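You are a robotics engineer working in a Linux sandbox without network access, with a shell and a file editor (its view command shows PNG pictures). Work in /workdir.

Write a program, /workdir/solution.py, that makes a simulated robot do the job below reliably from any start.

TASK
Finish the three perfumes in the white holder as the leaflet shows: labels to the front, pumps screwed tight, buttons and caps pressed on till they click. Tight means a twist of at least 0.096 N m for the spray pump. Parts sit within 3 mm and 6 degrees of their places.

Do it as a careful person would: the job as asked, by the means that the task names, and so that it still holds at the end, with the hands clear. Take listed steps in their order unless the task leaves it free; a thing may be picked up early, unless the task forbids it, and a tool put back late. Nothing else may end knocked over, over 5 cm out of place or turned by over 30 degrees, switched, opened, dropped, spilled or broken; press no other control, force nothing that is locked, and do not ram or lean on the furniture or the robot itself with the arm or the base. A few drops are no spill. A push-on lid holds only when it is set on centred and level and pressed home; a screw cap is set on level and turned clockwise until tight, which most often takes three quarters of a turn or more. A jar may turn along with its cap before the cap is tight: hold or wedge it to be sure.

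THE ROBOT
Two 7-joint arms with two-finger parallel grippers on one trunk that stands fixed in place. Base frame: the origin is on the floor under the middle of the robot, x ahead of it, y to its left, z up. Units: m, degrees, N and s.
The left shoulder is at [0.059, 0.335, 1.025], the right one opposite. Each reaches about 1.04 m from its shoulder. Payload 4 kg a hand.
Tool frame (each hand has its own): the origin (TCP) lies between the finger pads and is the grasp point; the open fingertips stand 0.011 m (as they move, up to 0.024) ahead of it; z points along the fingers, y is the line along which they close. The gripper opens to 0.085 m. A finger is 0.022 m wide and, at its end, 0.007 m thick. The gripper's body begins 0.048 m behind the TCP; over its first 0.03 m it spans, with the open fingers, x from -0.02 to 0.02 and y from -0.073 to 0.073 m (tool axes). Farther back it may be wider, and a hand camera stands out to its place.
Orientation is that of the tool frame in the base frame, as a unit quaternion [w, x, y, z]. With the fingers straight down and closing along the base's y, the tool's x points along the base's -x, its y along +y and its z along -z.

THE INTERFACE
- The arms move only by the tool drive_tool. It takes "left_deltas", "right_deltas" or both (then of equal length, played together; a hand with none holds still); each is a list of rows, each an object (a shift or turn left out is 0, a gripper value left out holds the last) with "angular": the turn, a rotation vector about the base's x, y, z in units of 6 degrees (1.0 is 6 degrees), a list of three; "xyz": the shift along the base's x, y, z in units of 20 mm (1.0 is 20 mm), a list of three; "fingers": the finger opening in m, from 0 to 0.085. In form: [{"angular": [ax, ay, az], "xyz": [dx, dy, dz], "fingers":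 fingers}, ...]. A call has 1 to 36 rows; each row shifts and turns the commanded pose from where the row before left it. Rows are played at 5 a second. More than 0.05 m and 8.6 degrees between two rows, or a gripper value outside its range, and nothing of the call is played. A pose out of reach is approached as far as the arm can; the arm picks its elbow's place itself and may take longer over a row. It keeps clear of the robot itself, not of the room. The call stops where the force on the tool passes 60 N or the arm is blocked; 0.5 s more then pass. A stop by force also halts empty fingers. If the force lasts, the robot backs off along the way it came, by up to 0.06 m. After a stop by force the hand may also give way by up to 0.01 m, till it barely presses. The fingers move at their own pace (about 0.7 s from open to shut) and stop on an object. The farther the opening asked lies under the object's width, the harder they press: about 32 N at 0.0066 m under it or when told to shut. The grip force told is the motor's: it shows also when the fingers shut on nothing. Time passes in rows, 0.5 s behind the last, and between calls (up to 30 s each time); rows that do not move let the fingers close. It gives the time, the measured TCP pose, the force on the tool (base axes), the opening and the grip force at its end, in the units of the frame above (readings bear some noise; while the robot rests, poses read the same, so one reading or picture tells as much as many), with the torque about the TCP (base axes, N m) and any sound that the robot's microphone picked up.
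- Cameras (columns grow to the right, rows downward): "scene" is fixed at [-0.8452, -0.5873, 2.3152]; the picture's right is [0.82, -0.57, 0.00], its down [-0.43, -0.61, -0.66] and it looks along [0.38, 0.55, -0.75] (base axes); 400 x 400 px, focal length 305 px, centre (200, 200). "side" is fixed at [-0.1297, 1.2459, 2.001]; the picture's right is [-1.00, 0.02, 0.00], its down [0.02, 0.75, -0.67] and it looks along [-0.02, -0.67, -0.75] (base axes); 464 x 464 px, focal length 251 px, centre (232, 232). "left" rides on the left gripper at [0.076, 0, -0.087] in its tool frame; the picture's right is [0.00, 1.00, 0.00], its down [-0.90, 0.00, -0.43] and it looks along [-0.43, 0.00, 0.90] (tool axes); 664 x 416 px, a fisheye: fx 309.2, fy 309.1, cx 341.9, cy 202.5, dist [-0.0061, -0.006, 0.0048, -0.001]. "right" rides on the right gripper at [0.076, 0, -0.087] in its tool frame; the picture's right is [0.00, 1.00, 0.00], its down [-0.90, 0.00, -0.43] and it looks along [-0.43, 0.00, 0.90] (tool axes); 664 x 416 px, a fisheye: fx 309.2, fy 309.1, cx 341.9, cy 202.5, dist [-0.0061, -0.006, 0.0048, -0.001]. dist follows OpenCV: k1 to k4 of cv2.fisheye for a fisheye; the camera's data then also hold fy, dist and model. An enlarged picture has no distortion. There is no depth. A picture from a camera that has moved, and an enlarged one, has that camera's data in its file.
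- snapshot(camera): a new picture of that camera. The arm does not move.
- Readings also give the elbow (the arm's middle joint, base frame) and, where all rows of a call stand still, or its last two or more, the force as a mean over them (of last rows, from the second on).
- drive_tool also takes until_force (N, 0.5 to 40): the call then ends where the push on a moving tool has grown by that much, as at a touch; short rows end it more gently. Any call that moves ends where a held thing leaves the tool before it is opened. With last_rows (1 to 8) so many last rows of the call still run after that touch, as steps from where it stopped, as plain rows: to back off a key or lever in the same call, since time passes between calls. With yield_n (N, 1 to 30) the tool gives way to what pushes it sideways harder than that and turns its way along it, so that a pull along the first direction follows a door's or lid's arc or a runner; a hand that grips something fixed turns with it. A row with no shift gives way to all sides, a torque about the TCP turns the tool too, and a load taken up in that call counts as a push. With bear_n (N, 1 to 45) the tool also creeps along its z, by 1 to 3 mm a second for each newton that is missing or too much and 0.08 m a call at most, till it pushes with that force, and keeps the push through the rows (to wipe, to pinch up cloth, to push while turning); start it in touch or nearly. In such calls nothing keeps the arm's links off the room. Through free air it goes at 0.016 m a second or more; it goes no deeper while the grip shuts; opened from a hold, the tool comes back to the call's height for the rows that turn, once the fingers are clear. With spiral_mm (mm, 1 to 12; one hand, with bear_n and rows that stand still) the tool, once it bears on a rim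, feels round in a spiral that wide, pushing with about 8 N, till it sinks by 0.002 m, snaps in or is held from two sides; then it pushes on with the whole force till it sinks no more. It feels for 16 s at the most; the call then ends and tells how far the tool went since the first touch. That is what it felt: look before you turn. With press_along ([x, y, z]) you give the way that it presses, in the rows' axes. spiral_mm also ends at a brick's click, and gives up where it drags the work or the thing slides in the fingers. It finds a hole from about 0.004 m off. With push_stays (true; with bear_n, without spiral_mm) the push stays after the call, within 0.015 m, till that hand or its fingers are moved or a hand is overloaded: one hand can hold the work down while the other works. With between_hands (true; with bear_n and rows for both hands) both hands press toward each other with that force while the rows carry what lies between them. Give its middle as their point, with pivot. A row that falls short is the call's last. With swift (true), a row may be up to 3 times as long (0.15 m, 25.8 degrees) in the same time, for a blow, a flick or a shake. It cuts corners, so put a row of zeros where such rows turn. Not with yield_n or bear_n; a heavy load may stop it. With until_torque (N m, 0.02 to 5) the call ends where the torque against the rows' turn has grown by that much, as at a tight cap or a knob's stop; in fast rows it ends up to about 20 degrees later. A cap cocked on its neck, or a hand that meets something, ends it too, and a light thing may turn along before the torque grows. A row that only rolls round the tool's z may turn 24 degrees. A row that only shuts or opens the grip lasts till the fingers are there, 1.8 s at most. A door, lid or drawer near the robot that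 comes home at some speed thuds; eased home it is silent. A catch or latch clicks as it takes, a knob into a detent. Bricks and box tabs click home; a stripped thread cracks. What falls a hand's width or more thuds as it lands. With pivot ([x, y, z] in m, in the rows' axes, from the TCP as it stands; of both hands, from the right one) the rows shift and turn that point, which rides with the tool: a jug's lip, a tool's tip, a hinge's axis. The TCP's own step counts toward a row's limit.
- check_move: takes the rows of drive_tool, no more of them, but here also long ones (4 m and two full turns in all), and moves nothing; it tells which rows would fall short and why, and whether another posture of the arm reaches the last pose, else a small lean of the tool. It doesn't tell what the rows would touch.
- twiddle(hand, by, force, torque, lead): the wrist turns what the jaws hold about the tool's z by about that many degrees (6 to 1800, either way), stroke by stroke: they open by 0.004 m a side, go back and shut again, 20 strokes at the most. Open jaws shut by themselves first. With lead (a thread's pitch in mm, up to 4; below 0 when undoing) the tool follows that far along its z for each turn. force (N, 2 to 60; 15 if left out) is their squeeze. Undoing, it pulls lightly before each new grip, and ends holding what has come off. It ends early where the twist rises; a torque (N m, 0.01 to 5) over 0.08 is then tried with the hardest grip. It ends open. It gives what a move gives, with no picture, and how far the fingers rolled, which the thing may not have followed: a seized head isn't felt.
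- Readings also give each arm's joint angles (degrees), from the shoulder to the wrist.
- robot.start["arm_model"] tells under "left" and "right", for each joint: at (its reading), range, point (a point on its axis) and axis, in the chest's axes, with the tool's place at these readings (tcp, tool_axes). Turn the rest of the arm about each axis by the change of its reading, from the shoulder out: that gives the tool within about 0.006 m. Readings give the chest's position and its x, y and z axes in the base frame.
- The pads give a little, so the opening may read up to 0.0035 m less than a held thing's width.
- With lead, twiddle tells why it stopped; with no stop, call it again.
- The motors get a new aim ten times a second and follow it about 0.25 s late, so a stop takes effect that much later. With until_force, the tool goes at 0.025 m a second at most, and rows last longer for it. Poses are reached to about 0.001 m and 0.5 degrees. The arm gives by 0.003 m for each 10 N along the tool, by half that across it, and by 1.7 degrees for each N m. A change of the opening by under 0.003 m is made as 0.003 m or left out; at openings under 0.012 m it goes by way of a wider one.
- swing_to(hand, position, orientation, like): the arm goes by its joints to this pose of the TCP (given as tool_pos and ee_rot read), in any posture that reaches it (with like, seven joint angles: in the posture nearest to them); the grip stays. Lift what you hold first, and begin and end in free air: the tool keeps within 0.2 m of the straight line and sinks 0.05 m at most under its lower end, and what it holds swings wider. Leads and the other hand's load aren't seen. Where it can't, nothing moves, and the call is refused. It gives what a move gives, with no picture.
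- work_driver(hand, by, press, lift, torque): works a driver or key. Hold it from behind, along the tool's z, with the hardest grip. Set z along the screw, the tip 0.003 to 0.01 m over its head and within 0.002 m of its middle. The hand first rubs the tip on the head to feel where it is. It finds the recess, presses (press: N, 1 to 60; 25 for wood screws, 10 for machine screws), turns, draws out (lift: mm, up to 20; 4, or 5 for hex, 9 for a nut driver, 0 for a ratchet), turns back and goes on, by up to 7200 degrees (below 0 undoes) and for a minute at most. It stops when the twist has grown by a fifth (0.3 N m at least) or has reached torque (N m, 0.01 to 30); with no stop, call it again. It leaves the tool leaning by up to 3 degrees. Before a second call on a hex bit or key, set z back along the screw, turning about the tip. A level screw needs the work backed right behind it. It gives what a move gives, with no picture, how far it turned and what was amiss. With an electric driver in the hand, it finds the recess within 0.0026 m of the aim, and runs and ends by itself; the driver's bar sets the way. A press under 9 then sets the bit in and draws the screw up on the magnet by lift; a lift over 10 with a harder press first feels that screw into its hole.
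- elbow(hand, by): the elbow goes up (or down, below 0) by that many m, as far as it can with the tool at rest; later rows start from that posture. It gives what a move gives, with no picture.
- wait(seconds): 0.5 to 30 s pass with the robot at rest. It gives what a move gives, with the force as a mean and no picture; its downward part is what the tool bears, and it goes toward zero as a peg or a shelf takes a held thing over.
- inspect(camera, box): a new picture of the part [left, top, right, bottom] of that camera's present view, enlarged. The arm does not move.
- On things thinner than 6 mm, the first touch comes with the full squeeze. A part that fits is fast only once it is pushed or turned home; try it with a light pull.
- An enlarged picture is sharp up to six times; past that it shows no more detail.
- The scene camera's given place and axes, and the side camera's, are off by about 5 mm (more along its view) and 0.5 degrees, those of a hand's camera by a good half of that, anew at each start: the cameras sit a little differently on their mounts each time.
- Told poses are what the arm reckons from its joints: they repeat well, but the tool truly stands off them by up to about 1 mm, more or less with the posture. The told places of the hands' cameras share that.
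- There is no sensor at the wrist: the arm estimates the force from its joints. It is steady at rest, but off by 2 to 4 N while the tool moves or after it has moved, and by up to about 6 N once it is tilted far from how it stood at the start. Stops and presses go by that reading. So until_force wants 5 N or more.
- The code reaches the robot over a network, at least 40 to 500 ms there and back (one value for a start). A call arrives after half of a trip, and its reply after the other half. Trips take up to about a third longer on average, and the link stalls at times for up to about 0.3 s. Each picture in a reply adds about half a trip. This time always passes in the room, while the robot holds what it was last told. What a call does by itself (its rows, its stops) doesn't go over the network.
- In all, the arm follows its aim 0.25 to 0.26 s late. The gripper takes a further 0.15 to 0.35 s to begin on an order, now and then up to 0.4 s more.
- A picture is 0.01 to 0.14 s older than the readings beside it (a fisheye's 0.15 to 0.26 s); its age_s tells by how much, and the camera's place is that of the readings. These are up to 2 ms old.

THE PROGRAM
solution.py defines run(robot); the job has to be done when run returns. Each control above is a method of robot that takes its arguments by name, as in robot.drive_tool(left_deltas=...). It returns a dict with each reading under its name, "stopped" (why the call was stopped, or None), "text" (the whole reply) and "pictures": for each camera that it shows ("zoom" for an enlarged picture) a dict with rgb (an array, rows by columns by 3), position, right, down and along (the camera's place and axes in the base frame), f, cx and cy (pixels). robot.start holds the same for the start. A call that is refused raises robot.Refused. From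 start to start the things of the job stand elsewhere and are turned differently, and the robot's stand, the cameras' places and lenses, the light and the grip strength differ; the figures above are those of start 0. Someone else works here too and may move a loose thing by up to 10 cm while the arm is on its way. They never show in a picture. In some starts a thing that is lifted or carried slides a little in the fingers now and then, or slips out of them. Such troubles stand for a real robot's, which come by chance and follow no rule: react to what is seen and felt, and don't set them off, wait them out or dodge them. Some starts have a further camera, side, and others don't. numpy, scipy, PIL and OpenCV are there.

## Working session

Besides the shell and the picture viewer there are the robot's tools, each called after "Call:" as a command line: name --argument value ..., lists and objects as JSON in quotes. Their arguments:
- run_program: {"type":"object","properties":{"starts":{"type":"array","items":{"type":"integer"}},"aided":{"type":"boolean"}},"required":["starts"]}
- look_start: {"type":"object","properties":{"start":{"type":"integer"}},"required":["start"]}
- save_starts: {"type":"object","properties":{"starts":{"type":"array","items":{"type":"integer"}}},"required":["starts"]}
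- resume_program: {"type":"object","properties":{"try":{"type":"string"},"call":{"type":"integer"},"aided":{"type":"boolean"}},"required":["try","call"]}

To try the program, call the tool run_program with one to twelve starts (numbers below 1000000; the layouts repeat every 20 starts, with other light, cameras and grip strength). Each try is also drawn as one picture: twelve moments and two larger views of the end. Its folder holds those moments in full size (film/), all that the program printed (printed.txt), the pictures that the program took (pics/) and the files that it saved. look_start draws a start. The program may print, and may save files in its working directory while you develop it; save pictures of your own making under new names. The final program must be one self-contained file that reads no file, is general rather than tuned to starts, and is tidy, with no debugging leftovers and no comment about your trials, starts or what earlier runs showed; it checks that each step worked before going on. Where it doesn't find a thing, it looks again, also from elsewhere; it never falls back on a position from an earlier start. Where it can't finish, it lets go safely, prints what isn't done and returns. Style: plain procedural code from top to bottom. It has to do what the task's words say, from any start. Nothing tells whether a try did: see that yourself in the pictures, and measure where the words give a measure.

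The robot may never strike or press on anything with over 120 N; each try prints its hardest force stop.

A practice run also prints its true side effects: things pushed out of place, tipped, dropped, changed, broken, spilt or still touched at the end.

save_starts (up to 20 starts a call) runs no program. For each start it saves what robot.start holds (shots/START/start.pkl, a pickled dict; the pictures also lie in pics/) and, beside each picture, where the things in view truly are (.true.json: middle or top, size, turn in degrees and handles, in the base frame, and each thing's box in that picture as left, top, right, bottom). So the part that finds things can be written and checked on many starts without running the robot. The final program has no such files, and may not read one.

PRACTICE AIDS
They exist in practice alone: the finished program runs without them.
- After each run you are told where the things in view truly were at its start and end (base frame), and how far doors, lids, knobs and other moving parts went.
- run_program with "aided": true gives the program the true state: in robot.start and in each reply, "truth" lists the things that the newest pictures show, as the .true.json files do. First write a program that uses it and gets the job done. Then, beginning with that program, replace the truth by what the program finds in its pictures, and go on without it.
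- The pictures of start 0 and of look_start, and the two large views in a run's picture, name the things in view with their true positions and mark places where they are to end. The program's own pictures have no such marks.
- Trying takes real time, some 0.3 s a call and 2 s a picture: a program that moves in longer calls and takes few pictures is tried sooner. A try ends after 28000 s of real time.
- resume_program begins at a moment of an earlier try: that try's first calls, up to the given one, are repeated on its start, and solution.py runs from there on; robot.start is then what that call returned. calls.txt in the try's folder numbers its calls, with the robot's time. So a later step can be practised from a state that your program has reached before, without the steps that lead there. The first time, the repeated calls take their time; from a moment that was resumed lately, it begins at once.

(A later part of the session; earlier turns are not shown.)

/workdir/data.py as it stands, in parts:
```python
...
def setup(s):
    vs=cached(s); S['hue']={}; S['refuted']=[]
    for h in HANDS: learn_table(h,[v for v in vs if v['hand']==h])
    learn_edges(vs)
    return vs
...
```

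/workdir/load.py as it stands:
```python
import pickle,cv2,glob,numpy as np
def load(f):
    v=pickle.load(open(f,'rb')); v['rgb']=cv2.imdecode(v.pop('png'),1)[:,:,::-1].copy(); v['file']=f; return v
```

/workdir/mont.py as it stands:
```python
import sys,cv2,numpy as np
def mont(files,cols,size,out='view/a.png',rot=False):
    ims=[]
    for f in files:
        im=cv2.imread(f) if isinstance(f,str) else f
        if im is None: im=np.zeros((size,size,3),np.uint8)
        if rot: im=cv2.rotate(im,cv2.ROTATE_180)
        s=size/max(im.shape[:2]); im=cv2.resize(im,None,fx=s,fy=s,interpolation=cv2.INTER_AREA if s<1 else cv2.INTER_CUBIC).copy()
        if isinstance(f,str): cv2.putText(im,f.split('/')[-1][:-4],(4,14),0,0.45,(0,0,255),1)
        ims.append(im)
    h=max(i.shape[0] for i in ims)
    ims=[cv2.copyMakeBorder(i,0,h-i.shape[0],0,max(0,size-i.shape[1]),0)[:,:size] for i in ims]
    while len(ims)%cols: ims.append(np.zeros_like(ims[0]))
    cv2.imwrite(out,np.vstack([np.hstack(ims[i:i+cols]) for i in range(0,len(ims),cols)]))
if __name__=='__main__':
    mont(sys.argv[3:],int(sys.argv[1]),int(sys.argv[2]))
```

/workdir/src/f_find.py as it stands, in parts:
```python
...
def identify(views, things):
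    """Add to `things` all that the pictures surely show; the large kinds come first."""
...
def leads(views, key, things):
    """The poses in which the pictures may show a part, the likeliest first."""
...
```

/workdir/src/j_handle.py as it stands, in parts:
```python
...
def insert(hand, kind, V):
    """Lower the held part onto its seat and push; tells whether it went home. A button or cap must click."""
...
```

```bash
cd /workdir && cat src/i_plan.py src/k_job.py src/dbg.py
```

```text
# ----------------------------------------------------------- planning grasps

def support(key):
    colour, kind = key
    return HOLDER if kind == 'bottle' else (colour, SEATS[kind][0])


def seat(key, below=None):
    """Where a part belongs on the thing below it."""
    colour, kind = key
    below = S['things'][support(key)] if below is None else below
    return below @ pose((0, POCKETS[colour] * (kind == 'bottle'), SEATS[kind][1] * MM))


def pad_pose(span, tilt, low, depth):
    """The tool in a part's frame, with the pads' lowest corner at `low` and their foremost `depth` past the axis."""
    R, side = hand_turn(0, tilt), np.copysign(1, tilt)
    corners = np.array([(-0.011, 0, fingertip(span)), (0.011, 0, fingertip(span))]) @ R.T
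    return pose((side * (depth - (side * corners[:, 0]).max()), 0, low - corners[:, 2].min()), R)


def with_openings(kind, G, span, cost, **more):
    """A grasp with the fingers opened wide, and with them opened just enough."""
    return [dict(G=G, span=span, opening=round(span + spare, 3), kind=kind, cost=cost + extra, **more)
            for spare, extra in ((0.011, 0), (0.006, 0.7))]


def stand_off(kind, U, hold, span):
    """The least shift from the seat at which the camera sees the seat past the fingers and the part in them."""
    ahead = rot(Z, hand_angles(U[:3, :3])[0]) @ X
    offsets = np.array(list(itertools.product(range(-30, 61, 5), (0, 12, 24))))
    shifts = ((offsets[:, 1:] + SEATS[kind][2] + 10) * Z - offsets[:, :1] * ahead) * MM
    ring = (U @ hold)[:3, 3] + circle(0, 0, *AIMS[kind][::-1])[1:] * MM
    points = place(np.linalg.inv(U), (ring - shifts[:, None]).reshape(-1, 3))
    angles = np.degrees(np.arctan2(*(points - EYE).T[::2]))
    seen = (-58 < angles) & (angles < 5) & ~hidden(shape(boxes=jaws(span)), points, EYE, 0.0005)
    seen &= ~hidden(SHAPES[kind], *(place(np.linalg.inv(hold), p) for p in (points, EYE)), 0.001)
    return shifts[(np.minimum(seen.reshape(len(shifts), -1).mean(1), 0.9) - np.linalg.norm(offsets, axis=1) / 200).argmax()]


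@functools.cache
def fitting_grasps(kind):
    """The grasps in which a part can be put in its place."""
    width_mm, (bottom, top), lows, depths = GRIPS[kind]
    sides = ((0, 46), (180, 46), (90, 30), (270, 30)) if kind == 'bottle' else ((0, width_mm),)
    found = []
    for (turn, span), tilt, low, depth in itertools.product(sides, TILTS, lows, depths):
        G = pose(R=rot(Z, turn)) @ pad_pose(span * MM, tilt, low * MM, depth * MM)
        x, _, z = place(np.linalg.inv(G), np.outer(np.arange(bottom, top) + 0.5, Z) * MM).T
        past = (fingertip(span * MM) - z)[(abs(x) < 0.0105) & (z < fingertip(span * MM) - 0.001)] / MM
        if len(past) >= 6:
            cost = 2 * max(0, 1 - len(past) / min(top - bottom, 20)) + 3 * np.exp(-past.mean() / 1.8) + 0.01 * abs(depth - 11)
            trouble = abs(tilt - 30 * (kind == 'button')) / 150 + (abs(tilt) / 100) ** 8 + 2.5 * (tilt < 0)
            away = stand_off(kind, G, np.linalg.inv(G), span * MM) @ G[:3, :3]
            found += with_openings(kind, G, span * MM, cost, trouble=trouble, away=away)
    return found


@functools.cache
def shifting_grasps(kind):
    """The grasps in which a part can be set down elsewhere: also from its other end, end to end, by its tube or its boss."""
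    found = list(fitting_grasps(kind))
    if kind != 'pump':
        centre = SHAPES[kind]['centre']
        found += [dict(way, G=pose(centre, rot(X, 180)) @ pose(-centre) @ way['G']) for way in found]
    if kind in ('cap', 'button'):
        length = SHAPES[kind]['corners'][:, 2].max()
        for flip, depth in itertools.product((90, -90), GRIPS[kind][3][:2]):
            G = pose((fingertip(length) - depth * MM, 0, length / 2), rot(X, flip) @ hand_turn(0, -90))
            found += with_openings(kind, G, length, 0.5)
    if kind == 'pump':
        holds = ((22.2, 7.5, 6.5, 1.0), (22.2, 9.5, 4, 1.5), (3, -38, 8, 2.5), (3, -52, 8, 2.7), (14, 17, 5, 3.5))
        for (span, low, depth, cost), tilt, flip in itertools.product(holds, (60, 75, 90, 100, 110, 125), (1, -1)):
            if span < 10 or 90 < tilt < 120:
                found += with_openings(kind, pad_pose(span * MM, flip * tilt, low * MM, depth * MM), span * MM, cost)
    return found


def way_out(U):
    """The steepest way up along the pads."""
    return unit(Z - U[:3, 1] * U[2, 1])


def over(hand, U):
    """The pose from which the fingers come down on a grasp; where the arm's reach ends, it lies a little nearer."""
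    T = moved(U, HOVER * way_out(U))
    return moved(T, -max(0, stretch(hand, T) - 0.72) * unit(T[:3, 3] - WRIST * T[:3, 2] - S['shoulder'][hand]))


def cramp(maps, U, shifts, points):
    """What it costs that the points come close to other things while the tool moves by these shifts."""
    return CRAMP[room(maps, (place(U, points) + np.array(shifts)[:, None]).reshape(-1, 3))]


def stances(T, way, maps, key=None):
    """The poses that hold a part at T in this grasp (with `key`: on its seat), as (cost, hand, pose), the best first."""
    hold, found = np.linalg.inv(way['G']), []
    points = np.vstack([hand_points(way['opening']), hand_points(way['span'])[:400]])
    for spin in [0] if way['kind'] == 'bottle' else range(0, 360, 15 if abs(T[2, 2]) > 0.9 else 6):
        U = T @ pose(R=rot(Z, spin)) @ way['G']
        if U[2, 2] > (0.05 if key else -0.15) or abs(U[2, 1]) > 0.45:
            continue
        away = U[:3, :3] @ way['away'] if key else HOVER * way_out(U)
        efforts = [(max(strain(hand, U), strain(hand, moved(U, away * (1 if key else 0.2)))), hand) for hand in HANDS]
        if min(efforts)[0] < np.inf:
            cost = cramp(maps, U, [0 * Z, away * 0.4, away], points) + 3 * abs(U[2, 1])
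            if key:
                cost += way['trouble'] + cramp(maps, U, [away, away * [0.5, 0.5, 1]], part_points(key[1], hold))
            else:
                cost += 1.5 * (1 + U[2, 2])
            found += [(cost + effort, hand, U) for effort, hand in efforts if cost + effort < np.inf]
    return sorted(found, key=lambda stance: stance[0])


def own_stack(key):
    return [other for other in S['fitted'] if other[0] == key[0]] + [key]


def pairs(way, picks, puts):
    """The best ways to pick and put with one hand, as (cost, hand, grasp, pick pose, put pose)."""
    return [(way['cost'] + pick[0] + put[0] + 0.2 * (hand not in S['out']), hand, way, pick[2], put[2]) for hand in HANDS
            for pick in [pick for pick in picks if pick[1] == hand][:2] for put in [put for put in puts if put[1] == hand][:5:2]]


def direct_plans(key, T):
    """Ways to bring a part from T to its seat, the best first."""
    here, there, found = skylines([key]), skylines(own_stack(key)), []
    for way in fitting_grasps(key[1]):
        picks = stances(T, way, here)
        if picks:
            found += pairs(way, picks, stances(seat(key), way, there, key))
    return sorted(found, key=lambda plan: plan[0])


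def free_places(key, near):
    """Poses in which a part could rest on the table with room all round it."""
    cells = ground()
    free = (skylines([key])[0][2::4, 2::4] == 0) & on_table(cells, -0.02)
    space = np.minimum(cv2.distanceTransform(free.astype(np.uint8), cv2.DIST_L2, 5) * 0.004, 0.1)
    merit = np.where(on_table(cells, 0.05) & (cells[..., 0] < 0.72) & (space > 0.04),
                     space - 0.08 * np.linalg.norm(cells - near, axis=-1) - 0.15 * abs(cells[..., 0] - 0.58), -np.inf)
    found = []
    while len(found) < 4 and merit.max() > -np.inf:
        found.append(cells[np.unravel_index(merit.argmax(), merit.shape)])
        merit[np.linalg.norm(cells - found[-1], axis=-1) < 0.1] = -np.inf
    rests = attitudes(key[1])[:None if key[1] == 'bottle' else 2]
    return [spun(moved(A, spot), spot, turn) for spot in found for A in rests
            for turn in range(0, 1 if looks_round(key[1], A) else 360, 45)]


def relay_plans(key, T):
    """Ways to set a part down where it can be taken better, the best first; the cost counts the way on from there."""
    maps, found = skylines([key]), []
    picks = [(way, stances(T, way, maps)) for way in shifting_grasps(key[1])]
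    picks = sorted((pick for pick in picks if pick[1]), key=lambda pick: pick[0]['cost'] + pick[1][0][0])[:10]
    for there in free_places(key, T[:3, 3]):
        plans = [plan for way, stance in picks for plan in pairs(way, stance, stances(there, way, maps))]
        if plans:
            found.append((min(plan[0] for plan in plans) + 2 * np.linalg.norm((there - T)[:3, 3]), there, plans))
    good = []
    for _, there, plans in sorted(found, key=lambda option: option[0])[:30]:
        onward = min([plan[0] for plan in direct_plans(key, there)[:1]] + [6])
        good += [(plan[0] + onward, *plan[1:]) for plan in plans]
        if onward < 2 and len(good) > 20:
            break
    return sorted(good, key=lambda plan: plan[0])


# ------------------------------------------------------------------- the job

def attempt(what, action, *arguments):
    """Run an action; if it goes wrong, say so. Tells whether it went through."""
    try:
        action(*arguments)
    except (Trouble, S['robot'].Refused) as trouble:
        print('%s: %s' % (what, trouble))
        log('TROUBLE', what, trouble)
        return False
    return True


def free_hands():
    """After a mishap, set down what is held and draw the hands back from the work."""
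    for hand in list(S['out']):
        for _ in range(2):
            if S['held'] and holding(hand):
                attempt('setting down', put_aside, hand)
        if S['held'] and holding(hand):
            drive(hand, [at_height(tool(hand), TABLE)], 0.005, until_force=8)
            grip(hand, S['span'] + 0.011)
        S['held'] = None
        draw_back(hand)


def find_holder():
    for shift in LOOKOUTS:
        survey(shift)
        if HOLDER in S['things']:
            return
    raise Trouble('it is nowhere to be seen')


def find_missing():
    """Search for the parts whose place is not known, so that nothing runs into them."""
    for key in PARTS:
        if key not in S['things'] and S['searches'][key] < 2:
            attempt('%s %s' % key, locate, key)


def do_step(kind):
    """Fit this kind of part to each perfume that is ready for it. A part that gives trouble waits for its next turn."""
    for _, key in itertools.product(range(8), PARTS):
        if key[1] == kind and key not in S['fitted'] and ready(key):
            checkpoint(key)
            find_missing()
            if key in S['things'] and not attempt('%s %s' % key, fit, key):
                free_hands()


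def run(robot):
    if not resume(robot):
        begin(robot)
    try:
        if HOLDER in S['things'] or attempt('holder', find_holder):
            for kind in STEPS:
                do_step(kind)
    except Exception as error:
        log('ERROR', __import__('traceback').format_exc())
        print('cannot go on: %r' % error)
        attempt('letting go', free_hands)
    for hand in HANDS:
        attempt('%s hand' % hand, park, hand)
    for colour, kind in PARTS:
        if (colour, kind) not in S['fitted']:
            print('not done: the %s of the %s perfume' % (kind, colour))

import pickle, time
LOG = open('log.txt', 'w')
def log(*a):
    print(*[np.round(x, 4).tolist() if isinstance(x, np.ndarray) else (round(x, 4) if isinstance(x, float) else x) for x in a], file=LOG, flush=True)
_zoom = zoom
CNT = [0]
def zoom(hand, centre, size):
    v = _zoom(hand, centre, size)
    CNT[0] += 1
    w = {k: x for k, x in v.items() if k not in ('rgb', 'maps', 'covers')}
    w['png'] = cv2.imencode('.jpg', v['rgb'][:, :, ::-1], [1, 97, cv2.IMWRITE_JPEG_SAMPLING_FACTOR, cv2.IMWRITE_JPEG_SAMPLING_FACTOR_444])[1]
    w['rigid'] = True; w['centre'] = centre; w['truth'] = S['now'].get('truth'); w['tag'] = S.get('tag'); w['world'] = {k: S.get(k) for k in ('things', 'hue', 'edges', 'held', 'fitted', 'span')}
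    pickle.dump(w, open('v%03d.pkl' % CNT[0], 'wb'))
    log('  zoom', CNT[0], hand, S.get('tag') if isinstance(S.get('tag'), str) else S.get('tag')[:2])
    return v
_note = note
def note(hand, reply, aim=None):
    r = _note(hand, reply, aim)
    extra = {k: v for k, v in reply.items() if not k.startswith(('left_', 'right_', 'chest', 'left joints', 'right joints', 'stopped in')) and k not in ('t', 'text', 'pictures', 'truth', 'stopped')}
    log('   ', hand[0], reply['t'], tool(hand)[:3, 3], np.round(hand_angles(tool(hand)[:3, :3]), 1), 'err', None if aim is None else np.round(1000 * (tool(hand) - aim)[:3, 3], 1), 'F', force(hand), 'M', reply[hand + '_ft_torque'], 'w', width(hand), 'J', ' '.join('%d' % j for j in joints(hand)), ';', reply['stopped'] or '', extra or '')
    return r
_feasible = feasible
def feasible(hand, path):
    rows = [row for row, _ in rows_through(S['aim'][hand], path)]
    try:
        t = S['robot'].check_move(**{hand + '_deltas': rows})['text']
    except S['robot'].Refused as e:
        log('    refused', e); return False
    if 'fall short' in t: log('    check', len(rows), t[:150])
    return 'fall short' not in t
def say(r): log('      TEXT', ' | '.join(l for l in r['text'].split('\n') if not l.startswith(('left_', 'right_', 'chest', 't:', 'left joints', 'right joints'))))
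NCP = [0]
def checkpoint(key):
    NCP[0] += 1
    if NCP[0] > 30 or S['now']['t'] > 1700: raise SystemExit('too many attempts')
    log('CHECKPOINT', NCP[0], key, S['now']['t'], 'cpu', round(time.process_time()))
    state = {k: v for k, v in S.items() if k not in ('robot', 'now', 'lens')}
    state['lens'] = {h: dict(p, rgb=np.zeros(p['rgb'].shape, np.uint8)) for h, p in S['lens'].items()}
    import gzip; pickle.dump(state, gzip.open('s%03d.pkl.gz' % NCP[0], 'wb'))
RESUME = None
def resume(robot):
    if RESUME:
        import gzip; S.update(pickle.load(gzip.open(RESUME, 'rb')), robot=robot, now=robot.start)
    return RESUME
```

```bash
cd /workdir && cat src/j_handle.py; cat ed.py ov.sh hl.py
```

```text
# ------------------------------------------------------ picking up and setting down

def refit(view, key, T, rise):
    """Fit a thing that should be near T, and at its height within about `rise` mm.

    Gives (pose, clearness); the clearness is NaN if other things hide it."""
    kind = key[1]
    view = among(view, {other: T for other, T in S['things'].items() if other not in own_stack(key)})
    if S['held']:
        view['covers'].append((SHAPES[S['held'][0][1]], view['tool'] @ S['held'][1]))
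    if len(outline(view, form_of(kind, T), T, 0.001)[0]) < 25:
        log('sight', key, 'hidden')
        return T, np.nan
    turn = 10 if kind in STEPS else 0.5
    near = fit_near([view], kind, T, 0.005, turn)[1]
    found, clear, evidence = refine([view], form_of(kind, T), near, pose(middle(kind, near)), (3, 3, rise, 0, 0, turn / 2), 0.0015)
    log('sight', key, found[:3, 3], np.round(1000 * (found - T)[:3, 3], 1), clear, round(evidence * 1000))
    return found, clear * (evidence > 0.006)


def sight(hand, key, T, rise=0.3, centre=None):
    """Find a thing near T in a new picture from where the hand is."""
    form = form_of(key[1], T)
    S['tag'] = 'sight', key, T, rise
    centre = place(T, form['centre']) if centre is None else centre
    return refit(zoom(hand, centre, min(0.13, 0.02 + 2.3 * form['radius'])), key, T, rise)


def look_in_hand(hand):
    """Measure how the part lies between the pads now; tells whether it shows there."""
    key, hold = S['held']
    form, U = SHAPES[key[1]], tool(hand)
    S['tag'] = 'held', key, hold
    view = zoom(hand, place(U @ hold, form['centre']), 0.02 + 2.3 * form['radius'])
    U = tool(hand)
    axes = U @ pose(middle(key[1], hold) * [1, 0, 1], rot(Y, -41))
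    fits = [(*refine([view], form, U @ hold, axes, (2, 0.4, 1, 0.7, 2, 0.7), 0.001), 1.15)]
    # It may have slid or turned between the pads; of fits that are as good, the nearest counts.
    far = min(0.024, form['radius'])
    shifts = np.array([(x, y, 0) for x in np.arange(-far, far, 0.0006) for y in (-0.0006, 0, 0.0006)]) @ axes[:3, :3].T
    for depth in np.arange(-4, 7) / 6:
        poses = [nudged(U @ hold, axes, np.array([0, 0, depth * far / MM, 0, turn, 0])) for turn in range(-24, 25, 3)]
        T = search([view], form, poses, shifts, 0.0006)[1]
        fits.append((*refine([view], form, T, axes, (2, 0.4, 1.5, 0.7, 3, 0.7), 0.001), 1 - 0.2 * abs(depth)))
    T, clear, _, _ = max(fits, key=lambda fit: fit[2] * fit[3] if fit[2] > 0 else -1)
    if key[1] == 'pump':
        poses = [nudged(T, T @ pose(0.01 * Z), np.r_[0, 0, 0, lean * unit(np.cross(Z, U[:3, 1] @ T[:3, :3]))]) for lean in np.arange(-5, 5.1, 0.5)]
        T, clear, _ = refine([view], form, search([view], form, poses, np.zeros((1, 3)), 0.0006)[1], axes, (1, 0.4, 1, 0.7, 1, 0.7), 0.001)
    change = np.linalg.inv(axes) @ T @ np.linalg.inv(U @ hold) @ axes
    log('in hand', key, np.round(1000 * change[:3, 3], 1), np.round(rotvec(change[:3, :3]), 1), round(clear, 2), 'first', round(fits[0][1], 2), [round(1000 * f[2]) for f in fits])
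    if clear > 0.33:
        S['held'] = key, np.linalg.inv(U) @ T
    return clear > 0.33


def reach_for(hand, key, U, rise=0.3):
    """From above the grasp U, bring the open fingers round a part, following it by sight."""
    grasp = np.linalg.inv(S['things'][key]) @ U
    for stages in ((0.012, 0.004, 0), (0,), (0,), ()):
        T, clear = sight(hand, key, S['things'][key], rise)
        if clear < 0.35:
            if key not in S['seated']:
                del S['things'][key]
            raise Trouble('it is no longer there')
        S['things'][key], U = T, T @ grasp
        miss = np.linalg.inv(U) @ tool(hand)
        if (abs(miss[:3, 3]) < (0.001, 0.0015, 0.001)).all() and angle_between(U, tool(hand)) < 4:
            return
        creep(hand, [moved(U, height * way_out(U)) for height in stages], until_force=9)
    if (tool(hand) - U)[2, 3] > 0.002:
        raise Trouble('the fingers met something on the way down')


def holding(hand):
    return S['span'] - 0.0025 < width(hand) < S['span'] + 0.002


def pick(hand, key, way, U):
    grasp = np.linalg.inv(S['things'][key]) @ U
    reach_for(hand, key, U)
    S['span'] = way['span']
    grip(hand, max(0, way['span'] - 0.004))
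    if not holding(hand):
        grip(hand, way['opening'])
        way['cost'] += 1
        raise Trouble('the fingers did not close on it')
    # The pads centre the part and square it up.
    S['origin'] = S['things'].pop(key)
    hold = np.linalg.inv(tool(hand)) @ S['origin']
    point = place(hold, grasp[:3, 3])
    S['held'] = key, pose(point * [1, 0, 1], swing((hold @ grasp)[:3, 1], Y)) @ pose(-point) @ hold


def draw_back(hand):
    U = tool(hand)
    drive(hand, [moved(U, 0.012 * way_out(U)), over(hand, U)], 0.015)


def let_go(hand, T, opening):
    """Open the fingers round a part that now rests at T, and draw them back."""
    S['things'][S['held'][0]], S['held'] = T, None
    grip(hand, opening)
    draw_back(hand)


def fetch(key, to_seat):
    """Pick a part up, if a hand can; gives the hand, its opening, the pose for the part and whether that is its seat."""
    T = S['things'][key]
    plans = [(*plan, True) for plan in direct_plans(key, T)] if to_seat else []
    for patient in (False, True):
        if patient or not plans or plans[0][0] > 3.3:
            plans = sorted(plans + [(plan[0] + 1, *plan[1:], False) for plan in relay_plans(key, T)], key=lambda plan: plan[0])
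        maps = skylines([key])
        for cost, hand, way, U, V, final in plans[:15]:
            hold = np.linalg.inv(U) @ T
            away = V[:3, :3] @ way['away'] if final else 0.02 * way_out(V)
            points = np.vstack([hand_points(way['span']), part_points(key[1], hold)])
            carry = next(ways(hand, U, moved(V, away), maps, points, True), None)
            log('plan', key, cost, hand, final, way['span'], way['opening'], np.round(hand_angles(U[:3, :3])), np.round(hand_angles(V[:3, :3])), np.round(1000 * way['G'][:3, 3]), bool(carry))
            if carry:
                use(hand)
                if travel(hand, over(hand, U), [U, *thinned(carry), V, aloft(hand, V)], way['opening']):
                    pick(hand, key, way, U)
                    return hand, way['opening'], V @ np.linalg.inv(U) @ T, final
        plans = plans[15:]
    return None


def set_down(hand, opening, T):
    """Bring the held part to rest at T on the table."""
    V = T @ np.linalg.inv(S['held'][1])
    if not travel(hand, moved(V, 0.02 * way_out(V)), [V]):
        return False
    if width(hand) > 0.01:
        look_in_hand(hand)
    V = T @ np.linalg.inv(S['held'][1])
    creep(hand, [moved(V, 0.006 * way_out(V))], until_force=8)
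    creep(hand, [moved(V, -0.0005 * Z)], 0.002, until_force=6)
    let_go(hand, T, opening)
    return True


def put_aside(hand):
    """Set the held part down where it came from, or wherever there is room."""
    key, hold = S['held']
    way = dict(G=np.linalg.inv(hold), span=S['span'], opening=round(S['span'] + 0.011, 3), kind=key[1])
    maps = skylines()
    places = free_places(key, tool(hand)[:3, 3]) + ([S['origin']] if S['origin'][2, 3] < TABLE + 0.05 else [])
    options = [(cost, U) for T in places for cost, side, U in stances(T, way, maps) if side == hand]
    drive(hand, [moved(S['aim'][hand], 0.01 * Z)], 0.01)
    any(set_down(hand, way['opening'], U @ hold) for _, U in sorted(options, key=lambda option: option[0])[:40])


# ------------------------------------------------------------ fitting parts

def seating_pose(key, T, below):
    """The tool pose that puts the held part, now at T, on its seat; a round part keeps its turn."""
    target = seat(key, below)
    if key[1] != 'bottle':
        target = pose(target[:3, 3], swing(T[:3, 2], Z) @ T[:3, :3])
    return target @ np.linalg.inv(S['held'][1])


def line_up(hand, key, T):
    """Hover beside the seat and measure the part in the fingers and what it goes on; gives the seating pose."""
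    below = support(key)
    for _ in range(3):
        V = seating_pose(key, T, S['things'][below])
        hover = moved(V, stand_off(key[1], V, S['held'][1], S['span']))
        if np.linalg.norm((hover - tool(hand))[:3, 3]) < 0.07 and angle_between(hover, tool(hand)) < 30:
            creep(hand, [at_height(tool(hand), max(hover[2, 3], tool(hand)[2, 3])), hover])
        elif not travel(hand, hover, [V]):
            raise Trouble('its place cannot be reached')
        if holding(hand) and key[1] != 'pump':
            grip(hand, S['span'] - 0.01)
        if not holding(hand) or not look_in_hand(hand):
            raise Trouble('it slipped out')
        known = S['things'][below]
        found, clear = sight(hand, below, known, 0.8, seat(key)[:3, 3] if below == HOLDER else None)
        if clear < 0.4 or np.linalg.norm((found - known)[:3, 3]) > (0.007 if below == HOLDER else 0.0045):
            found = known
        S['things'][below] = at_height(found, known[2, 3])
        T = tool(hand) @ S['held'][1]
        V = seating_pose(key, T, found)
        if angle_between(V, tool(hand)) < 5:
            break
    pads = place(V, hand_points(S['span'])[:400])
    if pads[:, 2].min() < seat(key, found)[2, 3] + {'bottle': 22, 'pump': -2, 'button': -1.7, 'cap': 2}[key[1]] * MM:
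        raise Trouble('it has slid too far in the fingers')
    return V


def short_of(hand, V):
    return (tool(hand) - V)[2, 3] / MM


def insert(hand, kind, V):
    """Lower the held part onto its seat and push; tells whether it went home. A button or cap must click."""
    entry = SEATS[kind][2]
    S['heard'] = ''
    creep(hand, [moved(V, (entry + height) * MM * Z) for height in (10, 6, 2.5)])
    log('   miss', np.round(1000 * (tool(hand) - V)[:3, 3], 1))
    # Each stage: the height to go to, the step (both in mm) and the force that ends it.
    stages = {'bottle': ((11, 1.5, 8), (-1.5, 3, 8)), 'pump': ((58, 2, 7), (18, 5, 7), (9, 2, 7), (1.5, 1.5, 7)),
              'button': ((-8, 1, 10),), 'cap': ((18, 5, 9), (-10, 1.5, 13))}[kind]
    all(creep(hand, [moved(V, height * MM * Z)], step * MM, until_force=newtons) for height, step, newtons in stages)
    if kind == 'bottle' and short_of(hand, V) > 6:
        rows = [{'xyz': [0, 0, 0]}] * 3
        note(hand, S['robot'].drive_tool(**{hand + '_deltas': rows}, bear_n=10, spiral_mm=4, press_along=[0, 0, -1]))
    if kind in ('bottle', 'pump'):
        log('insert', kind, np.round(1000 * (tool(hand) - V)[:3, 3], 1))
        return short_of(hand, V) < 6.5
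    if 'snap' not in S['heard'] and -3 < short_of(hand, V) < 3:
        drive(hand, [moved(V, -0.014 * Z)], 0.001, until_force=15)
    log('insert', kind, np.round(1000 * (tool(hand) - V)[:3, 3], 1), S['heard'])
    if 'snap' not in S['heard']:
        # It may still catch as the push eases; then it must not be lifted any farther.
        S['aim'][hand] = pressed = tool(hand)
        drive(hand, [moved(pressed, 0.006 * Z)], 0.002)
        rest(hand)
        if 'snap' in S['heard']:
            drive(hand, [pressed], 0.002, until_force=6)
    return 'snap' in S['heard']


def put_in_place(hand, key, opening, T):
    """Seat the held part and let go of it. If it does not go in where it is seen, try round about."""
    kind = key[1]
    for x, y in ((0, 0), (0, 0), (1, 0), (-1, 0), (0, 1), (0, -1)):
        V = line_up(hand, key, T)
        T = V @ S['held'][1]
        aside = rot(Z, hand_angles(V[:3, :3])[0]) @ (x, y, 0) * (1.2 if kind == 'button' else 2) * MM
        home = insert(hand, kind, moved(V, aside))
        if not holding(hand):
            raise Trouble('it slipped out')
        if home:
            S['seated'].add(key)
            return let_go(hand, seat(key), opening)
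        S['aim'][hand] = tool(hand)
        drive(hand, [moved(at_height(tool(hand), V[2, 3]), (SEATS[kind][2] + 10) * MM * Z)], 0.01)
    raise Trouble('it does not go into its place')


def screw(key):
    """Take a pump that sits on its bottle from above, and screw it tight."""
    way = dict(G=pad_pose(0.0222, 0, 0.003, 0.011), span=0.0222, opening=0.033, kind='pump')
    T = S['things'][key]
    options = stances(T, way, skylines(own_stack(key)))
    for _, hand, U in sorted(options, key=lambda stance: stance[0] + 0.3 * (stance[1] not in S['out']))[:12]:
        use(hand)
        if travel(hand, over(hand, U), [U], way['opening']):
            break
    else:
        raise Trouble('no hand can take it from above')
    reach_for(hand, key, U, 2)
    for _ in range(3):
        reply = note(hand, S['robot'].twiddle(hand=hand, by=900, force=20, torque=0.16, lead=2))
        S['rolled'][key] = S['rolled'].get(key, 0) + abs(reply['fingers rolled'])
        if reply['stopped'] and S['rolled'][key] > 540:
            break
    grip(hand, way['opening'])
    draw_back(hand)
    if 'torque asked' not in (reply['stopped'] or ''):
        raise Trouble('it does not get tight')


def confirm(key, rise=0.0):
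    """Look whether a part sits on its seat, or `rise` above it; if it does not, it has to be found anew."""
    kind, hand = key[1], min(S['out'])
    T = moved(seat(key), rise * Z)
    for sides in ((), (180, 150, 210), (90, 270, 120, 240)):
        if sides:
            S['tag'] = 'sight', key, T, 2
            found, clear = refit(peer(middle(kind, T), sides, 35, 0.04 + 2.4 * form_of(kind, T)['radius'], own_stack(key)), key, T, 2)
        elif np.linalg.norm((tool(hand) - T)[:3, 3]) < 0.15:
            found, clear = sight(hand, key, T, 2)
        else:
            continue
        if clear > 0.4 and (abs(found - T)[:3, 3] < (0.0045, 0.0045, 0.003)).all():
            S['things'][key] = at_height(found, T[2, 3])
            return
    S['seated'].discard(key)
    S['things'].pop(key)
    raise Trouble('it does not sit in its place')


def bring(key, to_seat):
    """Take a part to its seat, or else to a better place on the table; tells whether a hand could take it."""
    locate(key)
    plan = fetch(key, to_seat)
    if plan:
        hand, opening, T, final = plan
        if final:
            put_in_place(hand, key, opening, T)
        elif not set_down(hand, opening, T):
            raise Trouble('it cannot be set down')
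    return bool(plan)


def ready(key):
    return all((key[0], earlier) in S['fitted'] for earlier in STEPS[:STEPS.index(key[1])])


def make_room(key):
    """Take away the nearest loose part that hems this one in."""
    gaps = {other: np.linalg.norm(middle(other[1], T) - middle(key[1], S['things'][key]))
            for other, T in others(key).items() if other in PARTS and other not in S['seated']}
    if not any(bring(other, other[1] == key[1] and ready(other)) for other in sorted(gaps, key=gaps.get) if gaps[other] < 0.13):
        raise Trouble('no hand can take it where it is')


def fit(key):
    """Bring one part from the table to its place and make it fast, or take it a step nearer to that."""
    if key not in S['seated'] and not bring(key, True):
        make_room(key)
    if key in S['seated']:
        if key[1] == 'pump':
            confirm(key, 0.0035 * (key not in S['rolled']))
            screw(key)
        confirm(key)
        S['fitted'].add(key)
def sub(p,old,new,cnt=1):
    p='/workdir/src/'+p; s=open(p).read(); assert old in s,(p,old); open(p,'w').write(s.replace(old,new) if cnt==0 else s.replace(old,new,cnt))
def block(p,start,end,new):
    p='/workdir/src/'+p; s=open(p).read(); a=s.index(start); b=s.index(end,a) if end else len(s); open(p,'w').write(s[:a]+new+s[b:])
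#!/bin/bash
# one line per checkpoint
for r in "$@"; do echo "== $r"; python hl.py $r 1 40 | sed -E 's/^\[[0-9]+ short\] //' | awk '/^CHECK/{printf "\n%s %s %s %d:",$2,$3,$4,$5} /^insert/{printf " %s%s",$5,($6?"*":"")} /^plan/{if($NF=="True")printf " %s",substr($5,1,1) substr($6,1,1)} /^TROUBLE/{$1="";$2="";$3="";printf " T:%s",$0}' | tr -d "'(),[]" | cut -c1-210; done
# high-level log: hl.py RUN cp_from cp_to [m]   (m: with moves)
import sys,re
run=sys.argv[1]; a,b=int(sys.argv[2]),int(sys.argv[3]); moves=len(sys.argv)>4
cp=0; z=''; nchk=0
for l in open(f'/workdir/runs/{run}/log.txt'):
    if l.startswith('CHECKPOINT'): cp=int(l.split()[1])
    if not a<=cp<=b: continue
    l=re.sub(r"np.float64|[][,'()]",'',l); l=re.sub(r' +',' ',l).strip()
    if l.startswith('zoom'): z=l.split()[1]; continue
    if l.startswith(('check ','refused')): nchk+=1; continue
    if l[:2] in('l ','r '):
        l=l.replace('; the commanded pose is now the measured one','').replace('stopped in ','')
        if not moves and not re.search('row |heard|torque',l): continue
        l=re.sub(r' err .*? F',' F',l); l=re.sub(r' M .*? w ',' w ',l)
    if l.startswith('examine'): l=re.sub(r'\{.*','',l)
    if l.startswith(('sight','examine','in hand')): l='#'+z+' '+l
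    if nchk: l=f'[{nchk} short] '+l; nchk=0
    print(l[:190])
```

```bash
cd /workdir && cat t8.py p2.sh t13.py t18.py t30.py devlib.py | head -220; free -m; df -h /workdir | tail -1; du -sh runs
```

```text
from data import *
import time
ims=[]
for s in [int(a) for a in sys.argv[1:]]:
    vs=setup(s); things={}; t=time.time()
    wanted = [(colour, kind) for kind in PAINTS for colour in PAINTS[kind]]
    identify(vs,things); n=len(things); miss=[]
    for key in wanted:
        if key not in things:
            tr=[U for k,Us in true_poses(s) for U in Us if k.replace('collar','pump')==key[1]]
            L=leads(vs,key,things); r=[i for i,T in enumerate(L) if min(np.linalg.norm(middle(key[1],U)-middle(key[1],T)) for U in tr)<0.009]
            miss.append((key,r[:2]))
            if r: things[key]=L[r[0]]
    map_clutter(vs,things); S['things']=things; t1=time.time(); maps=skylines(); t2=time.time()
    bad=[]
    for (c,kind),T in things.items():
        tr=[U for k,Us in true_poses(s) for U in Us if k.replace('collar','pump')==kind]
        if tr:
            d=min(np.linalg.norm(middle(kind,U)-middle(kind,T)) for U in tr)*1000
            if d>5: bad.append((c,kind,round(d)))
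    print(s,n,len(things),'%.0fs %.2fs'%(t1-t,t2-t1),bad,miss)
    pickle.dump({k:S[k] for k in('things','clutter','edges','hue')},open(f'/tmp/world{s}.pkl','wb'))
    im=cv2.applyColorMap(np.clip(np.sqrt(maps[0])*15,0,255).astype(np.uint8),cv2.COLORMAP_TURBO)[100:750,250:][::-1,::-1]
    im=np.ascontiguousarray(im)
    for (c,kind),T in things.items():
        i,j=cell(middle(kind,T)); cv2.putText(im,c[:2],(int(im.shape[1]-(j-250))+10,int(750-i)-10),0,0.7,(255,255,255),2)
    cv2.imwrite(f'/tmp/map{s}.png',im)
(OMP_NUM_THREADS=1 python $1 0 1 2 3 4 5 6 7 8 9 > /tmp/a.txt 2>&1 &  OMP_NUM_THREADS=1 python $1 10 11 12 13 14 15 16 17 18 19 > /tmp/b.txt 2>&1; wait); cat /tmp/a.txt /tmp/b.txt
from data import *
import time
S.update(shoulder={'left':np.array([0.059,0.335,1.025]),'right':np.array([0.059,-0.335,1.025])},out=set(HANDS))
for s in [int(a) for a in sys.argv[1:]]:
    S.update(pickle.load(open(f'/tmp/world{s}.pkl','rb'))); S['fitted']={HOLDER}; out=[]; t=time.time()
    for kind in STEPS:
        for c in ('purple','green','pink'):
            key=(c,kind); P=direct_plans(key,S['things'][key])
            if not P or P[0][0]>3.3:
                t1=time.time(); R=relay_plans(key,S['things'][key])
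                out.append('%s %s %s R:%s %.0fs'%(*key,'%.1f'%P[0][0] if P else 'NONE','%.1f %s w%.0f'%(R[0][0],R[0][1][0],R[0][2]['span']*1000) if R else 'NONE',time.time()-t1))
            S['things'][key]=seat(key); S['fitted'].add(key)
    print(s,'%.0fs'%(time.time()-t),' | '.join(out),flush=True)
from dev import *
import gzip,time
S.update(pickle.load(gzip.open(sys.argv[1]))); key=tuple(sys.argv[2:4]); T=S['things'][key]; print(T.round(3))
for f in (direct_plans,relay_plans):
    t=time.time(); P=f(key,T); print(f.__name__,len(P),'%.1fs'%(time.time()-t))
    for c,h,w,U,V in P[:4]: print(round(c,2),h,w['span'],hand_angles(U[:3,:3]).round(),U[:3,3].round(3),hand_angles(V[:3,:3]).round(),V[:3,3].round(3))
from dev import *
import gzip
run,cp,colour,kind=sys.argv[1],int(sys.argv[2]),*sys.argv[3:5]
S.update(pickle.load(gzip.open(f'runs/{run}/s{cp:03d}.pkl.gz'))); key=(colour,kind); T=S['things'][key]
print(S['edges'],T[:3,3].round(3),T[:3,2].round(2))
here,there=skylines([key]),skylines(own_stack(key))
for way in fitting_grasps(kind):
    if way['opening']<way['span']+0.01: continue
    p=stances(T,way,here)
    if p:
        q=stances(seat(key),way,there,key)
        print(hand_angles(way['G'][:3,:3]).round(),(1000*way['G'][:3,3]).round(1),'cost',round(way['cost'],2),'pick',round(p[0][0],2),'put',round(q[0][0],2) if q else None)
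import numpy as np, cv2, pickle
from scipy.spatial.transform import Rotation as Rot

def quat2R(q): return Rot.from_quat([q[1],q[2],q[3],q[0]])
DOWN=quat2R([0,0,1,0])
S={}
def move(hand,p,R,fingers=None,**kw):
    robot=S['robot'];st=S['st']
    p0=np.array(st[hand+'_tool_pos']);R0=quat2R(st[hand+'_ee_rot'])
    d=np.array(p)-p0; rv=np.degrees((R*R0.inv()).as_rotvec())
    n=int(max(1,np.ceil(np.linalg.norm(d)/0.04),np.ceil(np.linalg.norm(rv)/8)))
    row={'xyz':list(d/n/0.02),'angular':list(rv/n/6)}
    if fingers is not None: row['fingers']=fingers
    r=robot.drive_tool(**{hand+'_deltas':[row]*n},**kw)
    S['st']=r
    print(hand,r['t'],r['stopped'],np.round(np.array(r[hand+'_tool_pos'])-p,4),np.round(np.degrees((quat2R(r[hand+'_ee_rot'])*R.inv()).as_rotvec()),2),r[hand+'_joint angles'],r[hand+'_contact_force'],r[hand+'_width'])
    return r
def project(pic,P):
    d=np.array(P)-pic['position']
    x,y,z=d@pic['right'],d@pic['down'],d@pic['along']
    if pic.get('model')=='fisheye':
        r=np.hypot(x,y); th=np.arctan2(r,z); k=pic['dist']
        td=th*(1+k[0]*th**2+k[1]*th**4+k[2]*th**6+k[3]*th**8)
        s=td/np.maximum(r,1e-9)
        return np.stack([pic['f']*x*s+pic['cx'],pic['fy']*y*s+pic['cy']],-1)
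    return np.stack([pic['f']*x/z+pic['cx'],pic['f']*y/z+pic['cy']],-1)
def camnow(hand):
    st=S['st'];p=np.array(st[hand+'_tool_pos']);R=quat2R(st[hand+'_ee_rot'])
    s0=S['robot'].start; c=dict(s0['pictures'][hand]);R0=quat2R(s0[hand+'_ee_rot']);D=R*R0.inv()
    c['position']=p+D.apply(c['position']-np.array(s0[hand+'_tool_pos']))
    for k in ('right','down','along'): c[k]=D.apply(np.array(c[k]))
    return c
def zoomat(hand,P,size,name):
    c=camnow(hand);u=project(c,P);h=size/2/np.linalg.norm(np.array(P)-c['position'])*c['f']
    box=[int(max(0,u[0]-h)),int(max(0,u[1]-h)),int(min(664,u[0]+h)),int(min(416,u[1]+h))]
    r=S['robot'].inspect(camera=hand,box=box)
    z=r['pictures']['zoom']

    cv2.imwrite(name+'.png',z['rgb'][:,:,::-1])
    pickle.dump(z,open(name+'.pkl','wb'))
    return r
               total        used        free      shared  buff/cache   available
Mem:            3984         344        3522          13         352        3640
Swap:              0           0           0
/dev/vda        252G  5.6G   76G   7% /
3.9G	runs
```

```bash
cd /workdir && cat t29.py; python t29.py 2>&1 | tail -60
```

```text
# all picks and whether the part left the fingers
import sys,re,glob,collections
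tab=collections.defaultdict(lambda:[0,0])
for f in sorted(glob.glob('runs/02[5-9]_*/log.txt')+glob.glob('runs/03*/log.txt')):
    L=open(f).read().split('CHECKPOINT')[1:]; n=0
    for cp in L:
        P=[l for l in cp.split('\n') if l.startswith('plan') and l.endswith('True')]
        if not P or 'no longer there' in cp: continue
        t=re.sub(r"[][,'()]",' ',P[-1]).split(); kind=t[2]; n+=1
        key=(kind,t[6],'shallow' if (abs(float(t[14]))>=17 or (kind in('button',) and abs(float(t[14]))>=14)) else 'deep')
        slip='left the tool' in cp or 'slipped' in cp
        tab[key][0]+=1; tab[key][1]+=slip
        if slip:
            ls=cp.split('\n'); i=next(i for i,l in enumerate(ls) if 'left the tool' in l or 'slipped' in l)
            mv=[re.sub(r"[][,'()]",' ',l).split() for l in ls[:i+1] if re.match(r'\s+[lr] \d',l)]
            g=max(j for j in range(1,len(mv)) if float(mv[j][mv[j].index('w')+1] if 'w' in mv[j] else 0)>0 and float(mv[j-1][mv[j-1].index('w')+1])>float(t[6])+0.003)
            print(f[5:16],'pick#',n,t[1:3],t[5:7],'U',t[8:11],'V',t[11:14],'G',t[14:17],'gripped t',mv[g][1],'z',mv[g][4],'w',mv[g][mv[g].index('w')+1],'-> t',mv[-1][1],mv[-1][2:5],'w',mv[-1][mv[-1].index('w')+1], 'thud' in cp)
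for k in sorted(tab): print(k,tab[k])
025_start24 pick# 7 ['pink', 'pump'] ['False', '0.004'] U ['4.0', '5.0', '6.0'] V ['0.0', '5.0', '-0.0'] G ['-23.0', '0.0', '23.0'] gripped t 483.4 z 0.7719 w 0.0148 -> t 485.7 ['0.7667', '-0.3545', '0.7717'] w 0.0 False
025_start30 pick# 3 ['pink', 'bottle'] ['True', '0.046'] U ['-127.0', '-0.0', '0.0'] V ['0.0', '-0.0', '0.0'] G ['0.0', '0.0', '64.0'] gripped t 185.8 z 0.8035 w 0.046 -> t 195.1 ['0.6682', '0.0625', '0.8508'] w 0.046 False
026_start37 pick# 12 ['green', 'cap'] ['True', '0.032'] U ['-95.0', '-20.0', '-0.0'] V ['13.0', '70.0', '-0.0'] G ['-15.0', '0.0', '38.0'] gripped t 969.5 z 0.7708 w 0.032 -> t 974.6 ['0.5694', '-0.0813', '0.8063'] w 0.0275 False
027_start43 pick# 1 ['purple', 'bottle'] ['True', '0.03'] U ['119.0', '20.0', '-0.0'] V ['-90.0', '20.0', '-0.0'] G ['0.0', '7.0', '56.0'] gripped t 82.0 z 0.7962 w 0.03 -> t 84.0 ['0.6203', '0.2752', '0.8436'] w 0.026 False
027_start45 pick# 7 ['pink', 'pump'] ['False', '0.003'] U ['-3.0', '-5.0', '0.0'] V ['-90.0', '-5.0', '0.0'] G ['19.0', '0.0', '-36.0'] gripped t 497.1 z 0.7813 w 0.0028 -> t 503.5 ['0.6897', '-0.3302', '0.8018'] w 0.0 False
027_start50 pick# 5 ['green', 'pump'] ['True', '0.0222'] U ['-161.0', '-25.0', '-0.0'] V ['15.0', '80.0', '0.0'] G ['-19.0', '0.0', '20.0'] gripped t 348.5 z 0.768 w 0.0216 -> t 351.0 ['0.5136', '-0.2824', '0.8514'] w 0.018 True
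027_start51 pick# 5 ['green', 'pump'] ['False', '0.0222'] U ['-20.0', '5.0', '-0.0'] V ['0.0', '5.0', '-0.0'] G ['-20.0', '0.0', '10.0'] gripped t 392.7 z 0.7711 w 0.0215 -> t 394.6 ['0.6', '-0.0169', '0.8072'] w 0.0185 False
027_start51 pick# 15 ['green', 'cap'] ['True', '0.032'] U ['180.0', '-30.0', '-0.0'] V ['15.0', '60.0', '-0.0'] G ['-15.0', '0.0', '41.0'] gripped t 1174.5 z 0.7699 w 0.0312 -> t 1183.4 ['0.5488', '0.0635', '0.8112'] w 0.028 False
027_start55 pick# 8 ['green', 'pump'] ['True', '0.0222'] U ['-45.0', '-25.0', '-0.0'] V ['15.0', '80.0', '-0.0'] G ['-19.0', '0.0', '20.0'] gripped t 531.2 z 0.7682 w 0.0216 -> t 535.6 ['0.6315', '0.0208', '0.865'] w 0.0168 True
('bottle', '0.03', 'deep') [65, 1]
('bottle', '0.046', 'deep') [55, 1]
('button', '0.013', 'deep') [25, 0]
('button', '0.013', 'shallow') [61, 0]
('button', '0.016', 'shallow') [5, 0]
('cap', '0.032', 'deep') [74, 2]
('cap', '0.032', 'shallow') [15, 0]
('cap', '0.046', 'deep') [1, 0]
('cap', '0.046', 'shallow') [7, 0]
('pump', '0.003', 'shallow') [10, 1]
('pump', '0.004', 'shallow') [2, 1]
('pump', '0.014', 'shallow') [1, 0]
('pump', '0.0222', 'deep') [57, 0]
('pump', '0.0222', 'shallow') [63, 3]
```

```bash
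cd /workdir && cp -r src src_b5 && cat data.py dev.py && cat > /tmp/mem.py <<'E'
import sys; sys.path.insert(0,'/workdir')
from data import *
import resource,time
vs=setup(int(sys.argv[1])); things={}; t=time.time()
identify(vs,things); print(len(things),time.time()-t, vs[0]['rgb'].shape)
for key in [('green','pump'),('pink','button')]:
    th=dict(things); th.pop(key,None); leads(vs,key,th)
print([[k for k in v['maps']] for v in vs][0])
print('rss MB',resource.getrusage(resource.RUSAGE_SELF).ru_maxrss/1024, time.time()-t)
E
python /tmp/mem.py 10
```

```text
from dev import *
import json
def tiles(s,run='019'):
    vs=[load(f) for f in sorted(glob.glob(f'runs/{run}_start{s}/v*.pkl'))]
    S['fix']={h:np.eye(4) for h in HANDS}; info=[]
    for h in HANDS:
        v=[v for v in vs if v['tag']=='finger' and v['hand']==h][0]
        c=calibrate(h,prep(v)); info.append((h,round(c,2),np.round(S['fix'][h][:3,3]*1000,1).tolist(),np.round(rotvec(S['fix'][h][:3,:3]),2).tolist()))
    return [prep(v,S['fix'][v['hand']]) for v in vs if v['tag']=='tile'],info
def truth(s):
    out={}
    for f in glob.glob(f'shots/{s%20}/pics/*.true.json'):
        for t in json.load(open(f))['things']: out[(t['name'],tuple(t['centre']))]=t
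    return list(out.values())
SETS=[(s,'019') for s in range(10)]+[(s,'008') for s in (10,13,16)]+[(11,'021')]+[(s,'022') for s in (12,14,15,17,18,19)]
if __name__=='__main__':
    for s,r in SETS:
        vs,info=tiles(s,r); print(s,info,len(truth(s)))
        pickle.dump([{k:x for k,x in v.items() if k not in('maps','covers')} for v in vs],open(f'/tmp/tiles{s}.pkl','wb'))
def cached(s): return [prep(v) for v in pickle.load(open(f'/tmp/tiles{s}.pkl','rb'))]
def setup(s):
    vs=cached(s); S['hue']={}; S['refuted']=[]
    for h in HANDS: learn_table(h,[v for v in vs if v['hand']==h])
    learn_edges(vs)
    return vs
def axis_pose(c,d,half):
    d=unit(np.array(d,float)); x=unit(Z-d*d[2]); return pose(np.array(c)-half*d,np.column_stack([x,np.cross(d,x),d]))
def true_poses(s):
    out=[]
    for t in truth(s):
        c=np.array(t['centre']); n=t['name']; h=rot(Z,t['yaw'])@X
        if n=='square bottle': out.append(('bottle',[pose([*c[:2],TABLE],rot(Z,t['yaw']+90))]))
        if n=='pump rest': out.append(('rest',[pose([*c[:2],0.8],rot(Z,t['yaw']+90))]))
        if n=='tall overcap': out.append(('cap',[axis_pose([*c[:2],TABLE+0.0161],-h,0.023)]))
        if n=='spray button': out.append(('button',[axis_pose([*c[:2],TABLE+0.0065],h,0.008) if t['tilt']>45 else pose([*c[:2],TABLE])]))
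        if n=='spray pump':
            if t['tilt']<45: out.append(('collar',[pose([*c[:2],0.8])]))
            else: out.append(('pump',[axis_pose(c,rot(Z,a)@rot(Y,14.5)@X,-0.013) for a in range(0,360,5)]))
    return out
import sys,glob,os
for f in sorted(glob.glob('/workdir/src/[a-m]_*.py')): exec(compile(open(f).read(),f,'exec'),globals())
from load import load
from mont import mont
import pickle
def prep(v,fix=None,covers=True):
    v=dict(v,maps={},covers=[(shape(boxes=jaws(v['width'])+[PALM]),v['tool'])] if covers else [])
    if fix is not None: v['T']=v['T']@fix
    return v
def draw(v,items,scale=1,gamma=1.0):
    im=cv2.resize((255*(v['rgb'][:,:,::-1]/255)**gamma).astype(np.uint8),None,fx=scale,fy=scale,interpolation=cv2.INTER_CUBIC)
    for it in items:
        form,T=it[:2]; col=it[2] if len(it)>2 else (0,0,255)
        _,px,_=outline(v,form,T,0.001 if pixel_size(v,T[:3,3])<0.0004*scale else 0.002)
        for u,w in (px+0.5)*scale-0.5: cv2.circle(im,(int(round(u*8)),int(round(w*8))),7,col,-1,cv2.LINE_AA,3)
    return im
def log(*a): print(*[np.round(x, 4).tolist() if isinstance(x, np.ndarray) else (round(x, 4) if isinstance(x, float) else x) for x in a])
def crop(v,items,size,scale=2):
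    form,T=items[0][:2]; im=draw(v,items,scale); p=place(T,form['centre']); c=project(v,p)*scale; h=int(size/2/pixel_size(v,p)*scale)
    im=im[max(0,int(c[1])-h):int(c[1])+h,max(0,int(c[0])-h):int(c[0])+h].copy()
    cv2.putText(im,v.get('file','')[-7:-4],(5,24),0,0.8,(0,0,255),2); return im
def camera_pose(p): return pose(p['position'], np.column_stack([p[k] for k in ('right', 'down', 'along')]))
def orth(T): return pose(T[:3,3],Rotation.from_matrix(T[:3,:3]).as_matrix())
_mounts={}
def rigid(v):
    """old runs: give the view the camera pose that the present code would use"""
    if v.get('rigid'): return v
    run=os.path.dirname(v['file'])
    if run not in _mounts:
        keep=S.get('mount'); S['mount']={}
        for f in sorted(glob.glob(run+'/v*.pkl'))[:12]:
            if pickle.load(open(f,'rb'))['tag']=='finger':
                w=load(f); w['T']=camera_pose(w); calibrate(w['hand'],prep(w))
        _mounts[run]=S['mount']; S['mount']=keep
    return dict(v,T=v['tool']@_mounts[run][v['hand']])
def replay(f):
    """make zoom/tool give the saved view"""
    global zoom,tool
    v=prep(rigid(load(f))); S.update(v['world'])
    zoom=lambda *a: v
    tool=lambda hand: v['tool']
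    return v
13 6.989062309265137 (664, 664, 3)
['shades', 'foreign', (-0.4, -0.5, 0.18), (-0.12, 0.12, 0.0), (0.1, 0.33, -0.43), (-0.53, -0.62, 0.27), (-0.39, 0.28, -0.93), (-0.6, 0.35, -0.15), (-0.68, -0.19, 0.06), (-0.73, 0.0, -0.36), 1.0, (-0.3, 0.08, 0.28), (-0.05, -0.06, -0.23), (-1.0, -0.06, -0.25)]
rss MB 430.63671875 17.300036668777466
```

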